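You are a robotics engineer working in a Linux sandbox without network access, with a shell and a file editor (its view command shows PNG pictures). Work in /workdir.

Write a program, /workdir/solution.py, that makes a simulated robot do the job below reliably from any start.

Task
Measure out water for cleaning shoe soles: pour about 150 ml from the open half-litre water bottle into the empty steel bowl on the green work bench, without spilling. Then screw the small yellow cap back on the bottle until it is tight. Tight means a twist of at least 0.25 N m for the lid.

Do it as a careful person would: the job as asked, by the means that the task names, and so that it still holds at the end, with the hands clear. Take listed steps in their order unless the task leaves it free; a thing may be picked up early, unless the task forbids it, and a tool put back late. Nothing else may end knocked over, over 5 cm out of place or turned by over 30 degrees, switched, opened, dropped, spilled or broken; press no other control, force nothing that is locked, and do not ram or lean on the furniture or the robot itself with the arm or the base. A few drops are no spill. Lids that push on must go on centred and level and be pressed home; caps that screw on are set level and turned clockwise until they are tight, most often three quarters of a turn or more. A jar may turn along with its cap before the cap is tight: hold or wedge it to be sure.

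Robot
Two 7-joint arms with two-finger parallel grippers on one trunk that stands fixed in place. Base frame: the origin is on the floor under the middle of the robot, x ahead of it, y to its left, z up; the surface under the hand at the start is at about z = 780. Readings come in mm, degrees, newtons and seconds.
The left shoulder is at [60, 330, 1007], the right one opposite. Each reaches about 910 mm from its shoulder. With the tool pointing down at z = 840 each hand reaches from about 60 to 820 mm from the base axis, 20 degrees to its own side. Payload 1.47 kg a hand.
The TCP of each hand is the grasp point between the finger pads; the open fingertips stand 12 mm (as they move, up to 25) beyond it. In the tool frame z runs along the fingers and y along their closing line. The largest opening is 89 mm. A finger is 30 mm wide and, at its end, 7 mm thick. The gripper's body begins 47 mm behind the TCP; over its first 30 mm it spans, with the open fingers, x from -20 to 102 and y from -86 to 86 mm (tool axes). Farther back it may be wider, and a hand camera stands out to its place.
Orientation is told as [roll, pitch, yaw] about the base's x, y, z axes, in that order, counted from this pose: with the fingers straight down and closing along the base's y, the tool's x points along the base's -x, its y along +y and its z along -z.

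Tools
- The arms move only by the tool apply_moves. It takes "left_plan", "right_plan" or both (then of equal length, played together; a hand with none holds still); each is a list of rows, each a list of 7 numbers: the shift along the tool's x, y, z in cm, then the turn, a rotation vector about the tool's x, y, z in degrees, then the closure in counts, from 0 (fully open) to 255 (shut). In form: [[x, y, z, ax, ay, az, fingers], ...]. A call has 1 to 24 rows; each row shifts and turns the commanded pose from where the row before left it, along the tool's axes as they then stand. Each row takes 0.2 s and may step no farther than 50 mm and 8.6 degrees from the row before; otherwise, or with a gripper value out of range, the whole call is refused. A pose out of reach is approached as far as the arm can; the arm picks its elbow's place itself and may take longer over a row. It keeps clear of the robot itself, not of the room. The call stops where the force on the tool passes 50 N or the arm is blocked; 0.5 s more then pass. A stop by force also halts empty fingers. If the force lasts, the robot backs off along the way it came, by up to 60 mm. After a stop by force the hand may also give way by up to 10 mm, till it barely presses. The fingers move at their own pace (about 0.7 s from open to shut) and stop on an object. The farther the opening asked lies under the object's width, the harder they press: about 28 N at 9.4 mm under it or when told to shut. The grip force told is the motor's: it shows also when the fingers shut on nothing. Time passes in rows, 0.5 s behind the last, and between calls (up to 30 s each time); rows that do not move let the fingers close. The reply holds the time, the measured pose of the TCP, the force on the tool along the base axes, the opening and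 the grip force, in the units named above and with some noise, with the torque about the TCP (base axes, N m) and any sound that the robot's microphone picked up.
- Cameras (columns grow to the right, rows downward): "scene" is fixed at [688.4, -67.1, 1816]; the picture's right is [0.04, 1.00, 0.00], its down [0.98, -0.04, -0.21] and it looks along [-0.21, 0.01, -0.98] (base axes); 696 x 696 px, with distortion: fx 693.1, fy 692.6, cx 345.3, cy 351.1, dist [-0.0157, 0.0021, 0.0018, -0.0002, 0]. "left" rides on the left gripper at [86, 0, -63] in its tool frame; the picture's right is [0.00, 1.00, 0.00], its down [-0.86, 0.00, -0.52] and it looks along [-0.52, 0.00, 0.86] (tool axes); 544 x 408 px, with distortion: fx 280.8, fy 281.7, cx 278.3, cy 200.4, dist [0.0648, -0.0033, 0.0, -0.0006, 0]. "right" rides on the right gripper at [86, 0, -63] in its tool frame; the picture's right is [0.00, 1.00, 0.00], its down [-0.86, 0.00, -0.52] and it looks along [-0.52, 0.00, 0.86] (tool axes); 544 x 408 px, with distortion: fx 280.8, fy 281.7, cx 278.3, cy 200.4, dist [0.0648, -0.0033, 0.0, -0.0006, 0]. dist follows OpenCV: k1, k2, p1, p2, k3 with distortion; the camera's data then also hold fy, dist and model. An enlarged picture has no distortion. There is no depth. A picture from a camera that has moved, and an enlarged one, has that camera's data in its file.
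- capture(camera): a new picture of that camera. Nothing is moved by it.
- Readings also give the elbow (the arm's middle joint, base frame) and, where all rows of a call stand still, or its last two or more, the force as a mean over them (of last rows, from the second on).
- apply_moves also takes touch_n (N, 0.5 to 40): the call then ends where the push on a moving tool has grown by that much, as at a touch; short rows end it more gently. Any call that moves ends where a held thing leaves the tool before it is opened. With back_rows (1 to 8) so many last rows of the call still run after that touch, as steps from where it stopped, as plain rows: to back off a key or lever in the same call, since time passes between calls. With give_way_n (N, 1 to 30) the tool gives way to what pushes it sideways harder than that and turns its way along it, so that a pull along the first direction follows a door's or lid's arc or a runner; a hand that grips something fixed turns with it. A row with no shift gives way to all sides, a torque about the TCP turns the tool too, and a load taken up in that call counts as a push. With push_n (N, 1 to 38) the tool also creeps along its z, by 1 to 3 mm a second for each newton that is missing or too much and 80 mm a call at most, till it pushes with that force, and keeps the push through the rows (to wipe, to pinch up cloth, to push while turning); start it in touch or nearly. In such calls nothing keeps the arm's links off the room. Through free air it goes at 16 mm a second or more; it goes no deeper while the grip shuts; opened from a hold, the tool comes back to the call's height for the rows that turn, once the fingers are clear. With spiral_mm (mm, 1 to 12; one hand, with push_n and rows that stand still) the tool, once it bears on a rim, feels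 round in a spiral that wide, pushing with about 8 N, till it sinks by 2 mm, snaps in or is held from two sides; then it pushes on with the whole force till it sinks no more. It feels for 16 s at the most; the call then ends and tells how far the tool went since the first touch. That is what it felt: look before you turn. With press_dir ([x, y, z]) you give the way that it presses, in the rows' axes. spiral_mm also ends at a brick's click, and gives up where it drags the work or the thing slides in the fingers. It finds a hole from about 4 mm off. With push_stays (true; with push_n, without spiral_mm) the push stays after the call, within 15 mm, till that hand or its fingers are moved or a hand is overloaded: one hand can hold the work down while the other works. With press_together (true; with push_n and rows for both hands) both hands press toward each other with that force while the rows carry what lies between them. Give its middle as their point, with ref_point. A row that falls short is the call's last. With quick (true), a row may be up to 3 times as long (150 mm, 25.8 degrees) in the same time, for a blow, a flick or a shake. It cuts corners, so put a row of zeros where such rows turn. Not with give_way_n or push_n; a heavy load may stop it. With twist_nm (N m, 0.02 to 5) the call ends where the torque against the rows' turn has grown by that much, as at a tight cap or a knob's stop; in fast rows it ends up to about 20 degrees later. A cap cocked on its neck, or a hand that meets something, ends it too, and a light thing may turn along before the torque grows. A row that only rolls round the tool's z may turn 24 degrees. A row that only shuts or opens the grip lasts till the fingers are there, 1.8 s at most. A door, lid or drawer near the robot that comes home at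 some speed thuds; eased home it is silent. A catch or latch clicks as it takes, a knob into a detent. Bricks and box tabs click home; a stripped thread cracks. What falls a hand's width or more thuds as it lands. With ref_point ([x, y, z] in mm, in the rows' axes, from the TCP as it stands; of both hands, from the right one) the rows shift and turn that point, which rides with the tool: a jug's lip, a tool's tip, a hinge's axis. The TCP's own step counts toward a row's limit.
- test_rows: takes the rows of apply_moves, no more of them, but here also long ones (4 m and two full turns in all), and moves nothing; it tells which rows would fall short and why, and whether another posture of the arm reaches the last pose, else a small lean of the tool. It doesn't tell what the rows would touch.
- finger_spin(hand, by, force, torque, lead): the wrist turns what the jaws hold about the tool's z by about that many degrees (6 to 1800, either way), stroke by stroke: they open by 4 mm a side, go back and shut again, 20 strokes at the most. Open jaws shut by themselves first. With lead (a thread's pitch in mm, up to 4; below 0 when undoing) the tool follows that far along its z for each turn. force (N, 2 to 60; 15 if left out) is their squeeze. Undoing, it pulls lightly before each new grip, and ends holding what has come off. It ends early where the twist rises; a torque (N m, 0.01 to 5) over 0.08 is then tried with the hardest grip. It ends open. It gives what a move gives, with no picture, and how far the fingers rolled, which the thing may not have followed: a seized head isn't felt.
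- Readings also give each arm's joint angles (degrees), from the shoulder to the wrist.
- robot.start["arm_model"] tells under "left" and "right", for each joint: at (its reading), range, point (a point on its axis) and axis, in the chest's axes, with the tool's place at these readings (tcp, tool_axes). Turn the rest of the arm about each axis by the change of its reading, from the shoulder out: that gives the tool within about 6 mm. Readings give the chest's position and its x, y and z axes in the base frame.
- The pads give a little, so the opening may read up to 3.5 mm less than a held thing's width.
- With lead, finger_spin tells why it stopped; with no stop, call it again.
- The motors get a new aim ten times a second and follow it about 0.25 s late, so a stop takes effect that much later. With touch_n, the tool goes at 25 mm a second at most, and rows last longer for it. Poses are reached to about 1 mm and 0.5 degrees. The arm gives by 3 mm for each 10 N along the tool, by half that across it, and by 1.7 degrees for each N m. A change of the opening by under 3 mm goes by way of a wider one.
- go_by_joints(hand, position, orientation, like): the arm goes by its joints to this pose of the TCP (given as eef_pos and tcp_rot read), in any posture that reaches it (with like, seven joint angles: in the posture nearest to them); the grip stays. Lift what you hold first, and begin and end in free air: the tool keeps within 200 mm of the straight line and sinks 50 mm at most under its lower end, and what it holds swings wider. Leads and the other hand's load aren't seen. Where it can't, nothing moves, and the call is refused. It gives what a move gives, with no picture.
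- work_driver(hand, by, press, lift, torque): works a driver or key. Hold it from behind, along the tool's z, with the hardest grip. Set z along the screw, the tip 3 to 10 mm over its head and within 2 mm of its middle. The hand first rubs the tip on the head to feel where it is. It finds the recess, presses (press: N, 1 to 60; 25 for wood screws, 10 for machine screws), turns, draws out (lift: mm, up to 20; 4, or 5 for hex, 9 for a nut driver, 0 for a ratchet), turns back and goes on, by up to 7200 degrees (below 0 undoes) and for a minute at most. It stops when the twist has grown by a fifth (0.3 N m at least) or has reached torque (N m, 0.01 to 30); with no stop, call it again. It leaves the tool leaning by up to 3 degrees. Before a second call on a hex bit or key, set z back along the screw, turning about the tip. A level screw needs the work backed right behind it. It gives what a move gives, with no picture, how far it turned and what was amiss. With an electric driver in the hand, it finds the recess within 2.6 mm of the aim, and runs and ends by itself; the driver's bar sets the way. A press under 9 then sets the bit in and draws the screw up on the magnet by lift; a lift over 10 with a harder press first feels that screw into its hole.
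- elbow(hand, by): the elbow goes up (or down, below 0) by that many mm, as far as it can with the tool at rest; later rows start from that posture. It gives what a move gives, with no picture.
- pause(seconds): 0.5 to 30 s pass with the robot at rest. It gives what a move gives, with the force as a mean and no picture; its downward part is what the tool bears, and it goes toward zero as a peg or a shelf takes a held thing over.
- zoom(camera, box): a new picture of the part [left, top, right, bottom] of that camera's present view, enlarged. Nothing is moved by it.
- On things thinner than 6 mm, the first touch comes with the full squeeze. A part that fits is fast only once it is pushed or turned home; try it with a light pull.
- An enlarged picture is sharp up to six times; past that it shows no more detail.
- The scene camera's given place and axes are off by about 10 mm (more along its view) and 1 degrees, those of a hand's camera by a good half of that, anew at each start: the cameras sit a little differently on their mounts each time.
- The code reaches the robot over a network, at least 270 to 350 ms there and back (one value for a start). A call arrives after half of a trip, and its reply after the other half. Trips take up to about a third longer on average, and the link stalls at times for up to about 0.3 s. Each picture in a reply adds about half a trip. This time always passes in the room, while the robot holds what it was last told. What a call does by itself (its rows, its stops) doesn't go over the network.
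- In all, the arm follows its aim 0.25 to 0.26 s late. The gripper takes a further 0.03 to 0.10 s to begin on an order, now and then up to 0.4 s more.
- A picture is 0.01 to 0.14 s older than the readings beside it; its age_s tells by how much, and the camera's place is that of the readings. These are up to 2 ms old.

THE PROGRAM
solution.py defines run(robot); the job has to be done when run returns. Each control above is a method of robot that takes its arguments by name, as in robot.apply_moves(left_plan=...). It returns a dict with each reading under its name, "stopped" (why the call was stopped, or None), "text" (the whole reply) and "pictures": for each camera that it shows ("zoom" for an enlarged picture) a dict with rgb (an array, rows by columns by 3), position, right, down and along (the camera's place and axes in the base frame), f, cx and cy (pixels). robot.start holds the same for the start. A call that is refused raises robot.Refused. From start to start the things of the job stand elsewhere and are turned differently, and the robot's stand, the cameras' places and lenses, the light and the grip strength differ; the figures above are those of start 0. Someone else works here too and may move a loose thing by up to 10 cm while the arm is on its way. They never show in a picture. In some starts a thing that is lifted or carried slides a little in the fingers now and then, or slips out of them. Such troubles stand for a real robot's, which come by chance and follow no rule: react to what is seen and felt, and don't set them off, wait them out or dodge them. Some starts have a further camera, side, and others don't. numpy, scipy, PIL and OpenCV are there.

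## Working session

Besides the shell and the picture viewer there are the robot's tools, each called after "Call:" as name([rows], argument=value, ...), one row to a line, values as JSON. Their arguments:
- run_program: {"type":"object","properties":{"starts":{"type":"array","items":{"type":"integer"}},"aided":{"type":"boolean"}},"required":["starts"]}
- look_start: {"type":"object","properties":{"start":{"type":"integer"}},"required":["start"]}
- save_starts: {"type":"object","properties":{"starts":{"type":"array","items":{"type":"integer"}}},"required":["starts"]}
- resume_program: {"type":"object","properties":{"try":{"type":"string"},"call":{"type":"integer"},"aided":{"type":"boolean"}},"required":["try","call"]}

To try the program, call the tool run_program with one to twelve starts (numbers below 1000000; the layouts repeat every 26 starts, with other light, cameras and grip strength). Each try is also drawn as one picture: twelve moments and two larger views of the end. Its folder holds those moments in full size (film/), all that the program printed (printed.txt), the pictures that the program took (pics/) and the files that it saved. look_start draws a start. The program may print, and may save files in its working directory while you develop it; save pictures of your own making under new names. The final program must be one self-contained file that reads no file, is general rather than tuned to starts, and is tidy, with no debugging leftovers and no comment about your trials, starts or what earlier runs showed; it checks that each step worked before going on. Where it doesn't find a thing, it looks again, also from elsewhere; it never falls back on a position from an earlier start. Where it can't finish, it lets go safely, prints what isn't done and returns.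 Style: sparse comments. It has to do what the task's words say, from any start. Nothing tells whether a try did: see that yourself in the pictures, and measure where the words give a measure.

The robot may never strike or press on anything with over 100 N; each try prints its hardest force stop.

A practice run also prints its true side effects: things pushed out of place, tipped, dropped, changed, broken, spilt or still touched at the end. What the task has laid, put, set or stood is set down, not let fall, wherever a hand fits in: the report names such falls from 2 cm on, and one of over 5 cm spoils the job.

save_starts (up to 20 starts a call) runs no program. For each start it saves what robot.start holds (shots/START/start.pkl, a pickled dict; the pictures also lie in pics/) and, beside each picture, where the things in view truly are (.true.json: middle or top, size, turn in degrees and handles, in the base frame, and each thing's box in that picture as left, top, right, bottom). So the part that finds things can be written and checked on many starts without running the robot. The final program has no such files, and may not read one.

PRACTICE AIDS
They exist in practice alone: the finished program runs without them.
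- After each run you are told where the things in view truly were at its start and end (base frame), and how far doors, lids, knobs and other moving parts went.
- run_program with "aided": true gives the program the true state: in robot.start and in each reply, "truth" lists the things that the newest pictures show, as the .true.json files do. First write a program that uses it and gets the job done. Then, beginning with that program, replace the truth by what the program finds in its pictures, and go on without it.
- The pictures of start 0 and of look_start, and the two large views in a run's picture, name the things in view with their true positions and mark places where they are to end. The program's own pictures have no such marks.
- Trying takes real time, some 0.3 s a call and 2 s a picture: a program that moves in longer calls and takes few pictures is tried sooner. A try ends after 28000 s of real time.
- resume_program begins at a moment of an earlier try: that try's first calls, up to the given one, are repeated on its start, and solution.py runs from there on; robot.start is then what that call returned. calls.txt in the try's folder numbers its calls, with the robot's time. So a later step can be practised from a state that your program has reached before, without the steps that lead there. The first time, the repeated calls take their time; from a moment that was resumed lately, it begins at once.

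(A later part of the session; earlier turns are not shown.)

View /workdir/view/s.jpg

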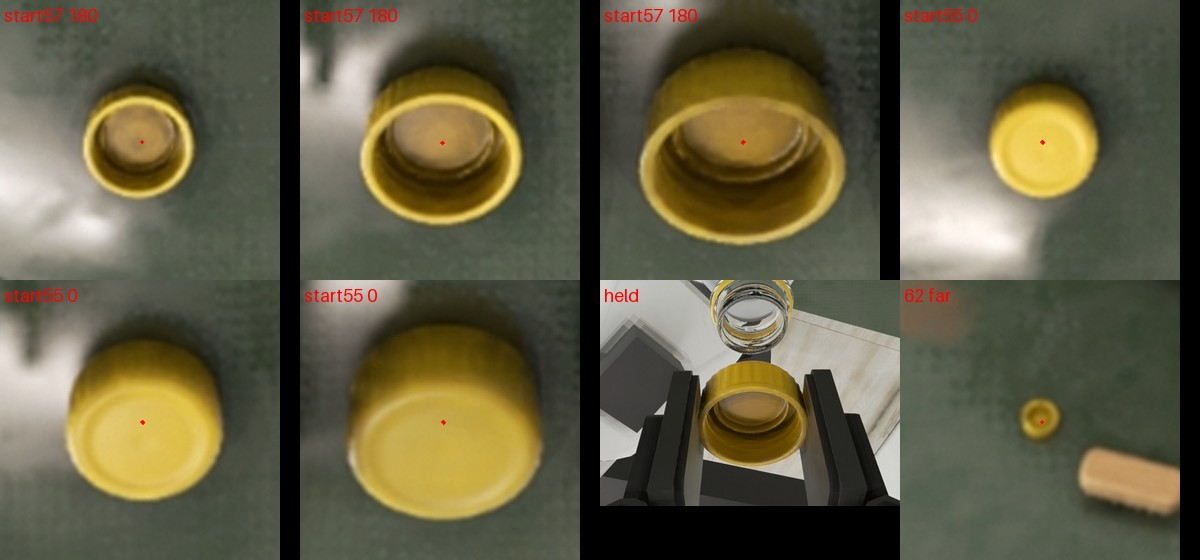

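```bash
cd /workdir; wc -l dev/*.py; cat dev/see.py
```

```text
   766 dev/act.py
   637 dev/act_v1.py
    33 dev/ba.py
    59 dev/base.py
    10 dev/data.py
    50 dev/dbg.py
     6 dev/ed.py
    29 dev/geo.py
    45 dev/kin.py
     3 dev/layouts.py
    38 dev/load.py
   429 dev/see.py
   421 dev/see_v1.py
    13 dev/sheet.py
    31 dev/sum.py
    19 dev/t_find.py
    14 dev/t_held.py
    19 dev/t_moves.py
    97 dev/vis.py
  2719 total
import re

import cv2
import numpy as np
from scipy.spatial.transform import Rotation

# Lengths in mm, angles in degrees, forces in N; heights of things are counted from their foot.
BENCH = 780.0
BOTTLE_R, BOTTLE_H, LABEL, COLLAR = 32.6, 213.0, (62.7, 110.5), 199.0
BOWL_R, BOWL_H = 86.0, 66.0
CAP_R, CAP_H = 16.0, 13.0
SEATED, SCREWED = 6.4, 3.0  # how far the cap drops over the lip, and how far the thread then draws it
CLUTTER_H = 40.0
BENCH_TINT = np.array([0.915, 1.0, 0.815])

LENS_AT = np.array([86.3, 0.0, -63.1])
LENS_AXES = np.array([[0, 1, 0], [-0.8563, 0, -0.5165], [-0.5165, 0, 0.8563]]).T
UP = np.array([0.0, 0.0, 1.0])

CELL = 4.0
GRID = np.stack(np.meshgrid(np.arange(150, 1200, CELL), np.arange(-600, 800, CELL), indexing="ij"), -1)


def turn(vector):
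    return Rotation.from_rotvec(vector, degrees=True).as_matrix()


def norm(v):
    return np.linalg.norm(v, axis=-1)


def ramp(x, low, high):
    return np.clip((x - low) / (high - low), 0, 1)


def at_height(xy, height):
    xy = np.asarray(xy, float)[..., :2]
    return np.concatenate([xy, np.full(xy.shape[:-1] + (1,), BENCH + height)], -1)


def circle(radius, angles):
    a = np.radians(angles)
    return radius * np.stack([np.cos(a), np.sin(a), 0 * a], -1)


def azimuth(v):
    return np.degrees(np.arctan2(v[..., 1], v[..., 0]))


def sample(image, uv):
    """Bilinear lookup; NaN outside the picture."""
    flat = np.asarray(uv, np.float32).reshape(-1, 2)
    padded = np.resize(flat, (len(flat) // 1000 + 1, 1000, 2))
    out = cv2.remap(image, padded, None, cv2.INTER_LINEAR, borderValue=(np.nan,) * 4)
    return out.reshape((-1,) + image.shape[2:])[:len(flat)].reshape(np.shape(uv)[:-1] + image.shape[2:])


class Mount:
    """What a hand camera's own data leave out: its true seat on the hand and its colour cast."""

    def __init__(self):
        self.offset, self.shift, self.tilt, self.gain = np.zeros(3), np.zeros(3), np.zeros(3), np.ones(3)


class View:
    """A hand camera's picture with its geometry."""

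    def __init__(self, picture, mount, opening):
        self.picture, self.opening = picture, opening
        u, _, vt = np.linalg.svd(np.array([picture["right"], picture["down"], picture["along"]], float).T)
        self.tool = u @ vt @ LENS_AXES.T
        self.tcp = np.array(picture["position"]) - self.tool @ LENS_AT - mount.offset
        self.eye = self.tcp + self.tool @ (LENS_AT + LENS_AXES @ mount.shift)
        self.axes = u @ vt @ turn(mount.tilt)
        self.focal = np.array([picture["f"], picture.get("fy", picture["f"])])
        self.centre = np.array([picture["cx"], picture["cy"]])
        self.dist = picture.get("dist", np.zeros(5))
        self.rgb = (picture["rgb"] * mount.gain).astype(np.float32)
        self.clear = np.ones(self.rgb.shape[:2], np.float32)
        self.hide_fingers()
        on_bench = self.rgb[..., 1][self.bench_tinted()]
        if len(on_bench) > 5000:
            self.rgb *= np.clip(92 / np.median(on_bench), 0.7, 1.3)

    def lens(self, q):
        xy = np.clip(q[..., :2] / np.maximum(q[..., 2:], 1e-3), -9, 9)
        r2 = np.minimum((xy ** 2).sum(-1, keepdims=True), 3)
        k1, k2, p1, p2, k3 = self.dist
        gain = 1 + r2 * (k1 + r2 * (k2 + r2 * k3)) + 2 * (p2 * xy[..., :1] + p1 * xy[..., 1:])
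        return (xy * gain + r2 * [p2, p1]) * self.focal + self.centre

    def project(self, points):
        return self.lens((points - self.eye) @ self.axes)

    def hide(self, corners):
        """Leaves out what a convex body with these corners covers."""
        uv = np.clip(self.project(corners), -9000, 9000).astype(np.int32)
        cv2.fillConvexPoly(self.clear, cv2.convexHull(uv), np.nan)

    def hide_fingers(self):
        tip = 15 + 13 * ramp(self.opening, 89, 50)
        for side in (-1, 1):
            corners = [[x, side * (self.opening / 2 + y), z] for x in (-17, 17)
                       for y, z in ((-2, tip), (11, tip), (-2, -50), (40, -50))]
            self.hide(self.tcp + np.array(corners) @ self.tool.T)

    def hide_bar(self, a, b, radius):
        rim = circle(radius, np.arange(0, 360, 20))[:, :2] @ np.linalg.svd((b - a)[None])[2][1:]
        self.hide(np.r_[a + rim, b + rim])

    def chroma(self):
        r, g, b = np.moveaxis(np.log(cv2.GaussianBlur(self.rgb, (0, 0), 0.7) + 10), -1, 0)
        return r - g, g - b, g

    def yellow(self):
        warm, lack_blue, _ = self.chroma()
        return ramp(lack_blue, 0.35, 0.8) * ramp(warm, -0.15, 0) * ramp(warm, 0.42, 0.27)

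    def green(self):
        warm, lack_blue, _ = self.chroma()
        return ramp(warm, -0.25, -0.45) * ramp(lack_blue, 0.15, 0.35)

    def pale(self):
        warm, lack_blue, light = self.chroma()
        return ramp(light, 4.7, 4.95) * ramp(lack_blue, 0.2, 0.1) * ramp(abs(warm), 0.2, 0.1)

    def bench_tinted(self):
        warm, lack_blue, light = self.chroma()
        return (warm < -0.02) & (warm > -0.35) & (lack_blue > 0.1) & (lack_blue < 0.5) & (light < 5.0)

    def stain_tinted(self):
        warm, lack_blue, light = self.chroma()
        return (abs(warm - 0.15) < 0.25) & (lack_blue > 0.12) & (abs(light - 4.55) < 0.27)

    def plan(self, image, height):
        """The image laid on the level plane at this height over the bench."""
        return sample(image.astype(np.float32) * self.clear, self.project(at_height(GRID, height)))


def normals(uv, inside):
    t = np.gradient(uv, axis=0)
    n = np.stack([t[:, 1], -t[:, 0]], -1)
    n /= norm(n)[:, None] + 1e-9
    return n * np.sign(((uv - inside) * n).sum(-1, keepdims=True))


def curves(project, parts):
    """Pixels and outward normals of curves, each given with a point on its inner side."""
    uv = [project(points) for points, _ in parts]
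    return np.concatenate(uv), np.concatenate([normals(u, project(p[1])) for u, p in zip(uv, parts)])


def step_across(image, blur):
    """Gives a function for how much the image rises along normals."""
    image = cv2.GaussianBlur(image.astype(np.float32), (0, 0), blur).reshape(image.shape)
    return lambda uv, n: sample(image, uv + blur * n) - sample(image, uv - blur * n)


def fit_outline(outline, edges, start, spread, reaches, floor):
    """Moves outline(x) -> (pixels, normals) onto edges; returns x and the share of the seen outline found."""
    start, spread = np.array(start, float), np.array(spread, float)
    x = start.copy()
    for reach in reaches:
        uv, n = outline(x)
        t = np.arange(-reach - 1, reach + 1.01, 0.5)
        strength = edges(uv[:, None] + t[:, None] * n[:, None], n[:, None])
        seen = np.isfinite(strength).all(1)
        strength = np.nan_to_num(strength)
        best = (strength * np.exp(-0.5 * (t / (1.5 * reach)) ** 2))[:, 1:-1].argmax(1) + 1
        a, b, c = (strength[np.arange(len(uv)), best + i] for i in (-1, 0, 1))
        gap = t[best] + 0.25 * np.clip((a - c) / np.minimum(a - 2 * b + c, -1e-9), -1, 1)
        trust = (seen & (b > floor)) * np.minimum(b / (3 * floor), 1)
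        slope = np.stack([((outline(x + d)[0] - uv) * n).sum(1) / 0.1 for d in 0.1 * np.eye(len(x))], 1)
        step = np.zeros(len(x))
        for scale in (reach, reach / 2, reach / 4, reach / 4):
            weighted = slope.T * trust / (1 + ((gap - slope @ step) / max(scale, 0.4)) ** 2) ** 2
            step = np.linalg.solve(weighted @ slope + np.diag(spread ** -2), weighted @ gap + (start - x) / spread ** 2)
        x = x + step
    found = (trust > 0) & (abs(gap - slope @ step) < 0.6 * reach)
    return x, found.sum() / max(seen.sum(), 0.4 * len(seen))


def calibrate(pictures, places, opening):
    """The camera's mount, from where it shows the open, empty fingers and how it shows the bench."""
    mount = Mount()
    views = [View(picture, mount, opening) for picture in pictures]
    parts = []
    for side in (-1, 1):
        for a, b, n in (([-14.9, 0.7, 8], [-14.9, 0.7, -24], 14), ([-11, 0.7, 11.3], [11, 0.7, 11.3], 8),
                        ([13.7, 2.7, 12.3], [13.7, 6.2, 12.3], 5), ([13.7, 9.3, 9], [13.7, 9.3, -1], 6),
                        ([13.7, 10.2, -9], [13.7, 10.2, -22], 8)):
            edge = (np.r_[np.linspace(a, b, n), [[0, 3.7, -5]]] + [0, opening / 2, 0]) * [1, side, 1]
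            edge = (edge - LENS_AT) @ LENS_AXES
            parts.append((edge[:-1], edge[-1]))
    light = np.dstack([np.log(view.rgb.mean(2) + 12) for view in views[:4]])

    def outline(x):
        return curves(lambda q: views[0].lens((q - x[:3]) @ turn(x[3:])), parts)

    def edges(blur):
        rise = step_across(light, blur)
        return lambda uv, n: np.tanh(rise(uv, n) / 0.5).mean(-1)

    steps = np.arange(-18, 18.1, 1.5)
    shifts = np.stack(np.meshgrid(steps, steps, steps), -1).reshape(-1, 3)
    shifted = views[0].lens(np.concatenate([part[0] for part in parts]) - shifts[:, None])
    score = np.nan_to_num(edges(2.5)(shifted, outline(np.zeros(6))[1]), nan=0.1).mean(1)
    x, share = fit_outline(outline, edges(1.0), np.r_[shifts[score.argmax()], 0, 0, 0],
                           (5, 5, 5, 0.1, 0.1, 0.15), (6, 4, 3, 2, 2), 0.05)
    mount.shift, mount.tilt = x[:3], x[3:]
    mount.offset = np.median([view.tcp - place for view, place in zip(views, places)], 0)

    colours = np.concatenate([sample(v.rgb, v.project(at_height(GRID[::3, ::3], 0))).reshape(-1, 3) for v in views])
    tint = colours / (colours[:, 1:2] + 1)
    greenish = (tint[:, 0] < 1.03) & (tint[:, 2] < 0.9) & (tint[:, 2] > 0.6) & (colours[:, 1] < 150)
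    if greenish.any():
        mount.gain = BENCH_TINT * 92 / np.median(colours[greenish], 0)
    return mount, share


def ring_mean(plan, inner, outer):
    """Mean of a plan between two radii round each cell; NaN where most of that is unseen."""
    steps = np.arange(-(outer // CELL), outer // CELL + 1) * CELL
    radius = np.hypot(*np.meshgrid(steps, steps))
    kernel = ((radius >= inner) & (radius <= outer)).astype(np.float32)
    total, count = (cv2.filter2D(a.astype(np.float32), -1, kernel / kernel.sum(), borderType=cv2.BORDER_CONSTANT)
                    for a in (np.nan_to_num(plan), np.isfinite(plan)))
    return np.where(count > 0.3, total / np.maximum(count, 0.1), np.nan)


def mean_seen(plans):
    count = np.isfinite(plans).sum(0)
    return np.where(count > 0, np.nansum(plans, 0) / np.maximum(count, 1), np.nan)


def peaks(score, floor, near=None, count=3):
    score = np.nan_to_num(score)
    if near is not None:
        score = score * (norm(GRID - near[:2]) < 160)
    for _ in range(count):
        cell = np.unravel_index(score.argmax(), score.shape)
        if score[cell] < floor:
            return
        yield GRID[cell].copy()
        score = score * (norm(GRID - GRID[cell]) > 40)


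def fit_model(view, model, edges, foot, axis, shifts, tilts, spread, size):
    """Tries the model at these shifts and tilts (about the fingers' closing line), then fits its outline.

    size is the finest detail, in mm, that the model has right. Gives foot, axis and the share of the outline found.
    """
    blur = max(1.0, size * view.focal[0] / norm(foot - view.eye))
    hinge, rough = view.tool[:, 1], edges(view, 1.5 * blur)
    pivot = view.tcp if len(tilts) > 1 else foot

    def placed(x):
        tilt = turn(hinge * x[3])
        return pivot + tilt @ (foot - pivot) + x[:3], tilt @ axis

    best = -np.inf, None
    for tilt in tilts:
        parts = model(view, *placed(np.array([0, 0, 0, tilt])))
        uv = view.project(np.concatenate([part[0] for part in parts]) + shifts[:, None])
        score = np.tanh(4 * np.nan_to_num(rough(uv, curves(view.project, parts)[1]))).mean(1)
        if score.max() > best[0]:
            best = score.max(), np.r_[shifts[score.argmax()], tilt]
    x, share = fit_outline(lambda x: curves(view.project, model(view, *placed(x))), edges(view, blur),
                           best[1], spread, blur * np.array([4, 3, 2.5]), 0.06)
    DBG.append(round(float(share), 2))  # dbg
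    return *placed(x), share


def patch(u, v, reach, step):
    steps = np.arange(-reach, reach + step / 2, step)
    return (steps[:, None, None] * u + steps[:, None] * v).reshape(-1, 3)


def locate(views, model, edges, guess, reach=36, enough=0.7):
    """Where an upright thing stands, near a guess: the mean over the views that show it, or None."""
    foot, places, weights = at_height(guess, 0), [], []
    for view in views:
        if np.isfinite(sample(view.clear, curves(view.project, model(view, foot, UP))[0])).mean() > 0.3:
            place, _, share = fit_model(view, model, edges, foot, UP, patch(*np.eye(3)[:2], reach, reach / 24), [0],
                                        (10, 10, 0.2, 0.01), 0.5 if model is bottle_curves else 0.25)
            if share > enough:
                places.append(place[:2])
                weights.append(norm(place - view.eye) ** -2)
    return np.average(places, 0, weights) if places else None


def any_edges(view, blur):
    rise = step_across(view.rgb * view.clear[..., None] / 200, blur)
    return lambda uv, n: norm(rise(uv, n))


def label_edges(view, blur):
    """Any edge at the flanks of a bottle upright in the picture, but only a green one across it."""
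    flank, across = any_edges(view, blur), step_across(0.6 * view.chroma()[0], blur)
    return lambda uv, n: np.where(abs(n[..., 0]) > 0.9, flank(uv, n), across(uv, n))


def pale_edges(view, blur):
    return step_across(-view.rgb[..., 2] * view.clear / 150, blur)


def yellow_edges(view, blur):
    red, green, blue = np.moveaxis(view.rgb, -1, 0)
    return step_across((blue - (red + green) / 2) / (green + 60) * view.clear, blur)


def facing(view, point, axis):
    """Axes at a point of a round thing: toward the camera, across, and along its own axis."""
    toward = view.eye - point - axis * ((view.eye - point) @ axis)
    toward /= norm(toward)
    return np.array([toward, np.cross(axis, toward), axis])


def bowl_curves(view, foot, axis):
    middle = foot + BOWL_H * axis
    return [(middle + circle(BOWL_R, np.arange(0, 360, 6)) @ facing(view, foot, axis), middle)]


def bottle_curves(view, foot, axis, squeeze=1.0):
    """The bottle's two flanks, the ends of its label and the near side of its foot."""
    frame = facing(view, foot, axis)
    half = np.degrees(np.arccos(BOTTLE_R / max((view.eye - foot) @ frame[0], 40)))
    front = np.linspace(-55, 55, 14)
    parts = [(circle(BOTTLE_R, front) + height * UP, circle(BOTTLE_R, 0) + 85 * UP) for height in LABEL]
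    parts.append((circle(BOTTLE_R - 2.7, front) + 2 * UP, circle(BOTTLE_R, 0) + 30 * UP))
    ribs = np.array([9, 12, 15, 18, 27.5, 29.5, 38.5, 40.5, 49.5, 51.5])
    for side in (-half, half):
        for radius, heights in ((BOTTLE_R - 0.6, ribs), (BOTTLE_R, np.linspace(LABEL[0] + 2, LABEL[1] - 2, 12))):
            parts.append((circle(radius, side) + heights[:, None] * UP, 60 * UP))
    frame[1] *= squeeze
    return [(foot + points @ frame, foot + inside @ frame) for points, inside in parts]


def gripped_bottle_curves(view, foot, axis):
    return bottle_curves(view, foot, axis, (view.opening + 1) / (2 * BOTTLE_R))


def cap_curves(view, foot, axis):
    """The near arc of the cap's lower end and the far arc of its rounded upper end."""
    frame = facing(view, foot, axis)
    arc = np.linspace(-80, 80, 22)
    parts = circle(CAP_R - 0.5, arc), circle(CAP_R - 1.35, arc + 180) + (CAP_H - 0.3) * UP
    return [(foot + points @ frame, foot + axis * CAP_H / 2) for points in parts]


def collar_curves(view, foot, axis):
    """Both edges of the near half of the yellow collar on the bottle's neck."""
    frame = facing(view, foot, axis)
    outer, inner = np.linspace(-95, 95, 30), np.linspace(-60, 60, 14)
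    return [(foot + (circle(15.5, outer) + (COLLAR - 1) * UP) @ frame, foot + COLLAR * axis),
            (foot + (circle(14.3, inner) + (COLLAR + 3) * UP) @ frame, foot + COLLAR * axis + 90 * frame[0])]


def collar_rim_curves(view, foot, axis):
    return collar_curves(view, foot, axis)[:1]


def cap_top_curves(view, foot, axis):
    """The far arc of the top of a cap that is screwed down on the bottle."""
    return cap_curves(view, foot + (BOTTLE_H - SEATED - SCREWED) * axis, axis)[1:]


def first_found(places):
    return next((place for place in places if place is not None), None)


def find_bowl(views, near=None):
    plan = mean_seen([view.plan(view.pale(), BOWL_H) for view in views])
    score = ring_mean(plan, 0, BOWL_R - 6) - ring_mean(plan, BOWL_R + 6, BOWL_R + 26)
    return first_found(locate(views, bowl_curves, pale_edges, xy) for xy in peaks(score, 0.3, near))


def find_bottle(views, near=None):
    body = [np.maximum(view.pale(), view.green()) for view in views]
    inside = mean_seen([view.plan(image, height) for view, image in zip(views, body) for height in (10, 40, 70, 100)])
    around = np.fmin.reduce([view.plan(image, 0) for view, image in zip(views, body)])
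    collar = mean_seen([view.plan(cv2.dilate(view.yellow(), np.ones((7, 7))), COLLAR) for view in views])
    score = ring_mean(inside, 0, BOTTLE_R - 5) - ring_mean(around, BOTTLE_R + 6, BOTTLE_R + 20)
    score *= 0.6 + 0.4 * np.nan_to_num(collar, nan=0.5)
    return first_found(locate(views, bottle_curves, any_edges, xy) for xy in peaks(score, 0.3, near))


def find_cap(views, near=None):
    scores = []
    for view in views:
        plan, bench = view.plan(view.yellow(), CAP_H / 2), view.plan(view.bench_tinted(), 0)
        score = ring_mean(plan, 0, CAP_R - 3) - 1.5 * ring_mean(plan, CAP_R + 10, CAP_R + 22)
        scores.append(score * ramp(ring_mean(bench, CAP_R + 10, CAP_R + 50), 0.2, 0.5))
    return first_found(locate(views, cap_curves, yellow_edges, xy, 12)
                       for xy in peaks(np.fmax.reduce(scores), 0.4, near))


def grown(plan, radius):
    size = 2 * round(radius / CELL) + 1
    return cv2.dilate(plan.astype(np.uint8), cv2.getStructuringElement(cv2.MORPH_ELLIPSE, (size, size)))


def look_up(plan, xy):
    cell = np.clip(np.rint((np.asarray(xy)[..., :2] - GRID[0, 0]) / CELL).astype(int), 0, np.array(plan.shape) - 1)
    return plan[cell[..., 0], cell[..., 1]]


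class Bench:
    """Where the bench top is, and where on it other things stand."""

    def __init__(self):
        self.green = np.zeros(GRID.shape[:2], bool)
        self.clutter = np.zeros(GRID.shape[:2], bool)
        self.margin = np.zeros(GRID.shape[:2])

    def update(self, views):
        green = np.fmax.reduce([view.plan(view.bench_tinted(), 0) for view in views])
        stain = np.fmin.reduce([view.plan(view.stain_tinted(), 0) for view in views])
        self.green |= cv2.medianBlur((green > 0.5).astype(np.uint8), 5) > 0
        _, labels, stats, _ = cv2.connectedComponentsWithStats(self.green.astype(np.uint8))
        if len(stats) > 1:
            cells = cv2.findNonZero((labels == 1 + stats[1:, cv2.CC_STAT_AREA].argmax()).astype(np.uint8))
            top = cv2.fillConvexPoly(np.zeros(labels.shape, np.uint8), cv2.convexHull(cells), 1)
            self.margin = CELL * cv2.distanceTransform(top, cv2.DIST_L2, 5)
        self.clutter = np.where(np.isfinite(green), (green < 0.5) & (stain < 0.5), self.clutter)
        self.clutter = cv2.medianBlur((self.clutter & (self.margin > 30)).astype(np.uint8), 5) > 0


DBG = []  # dbg
```

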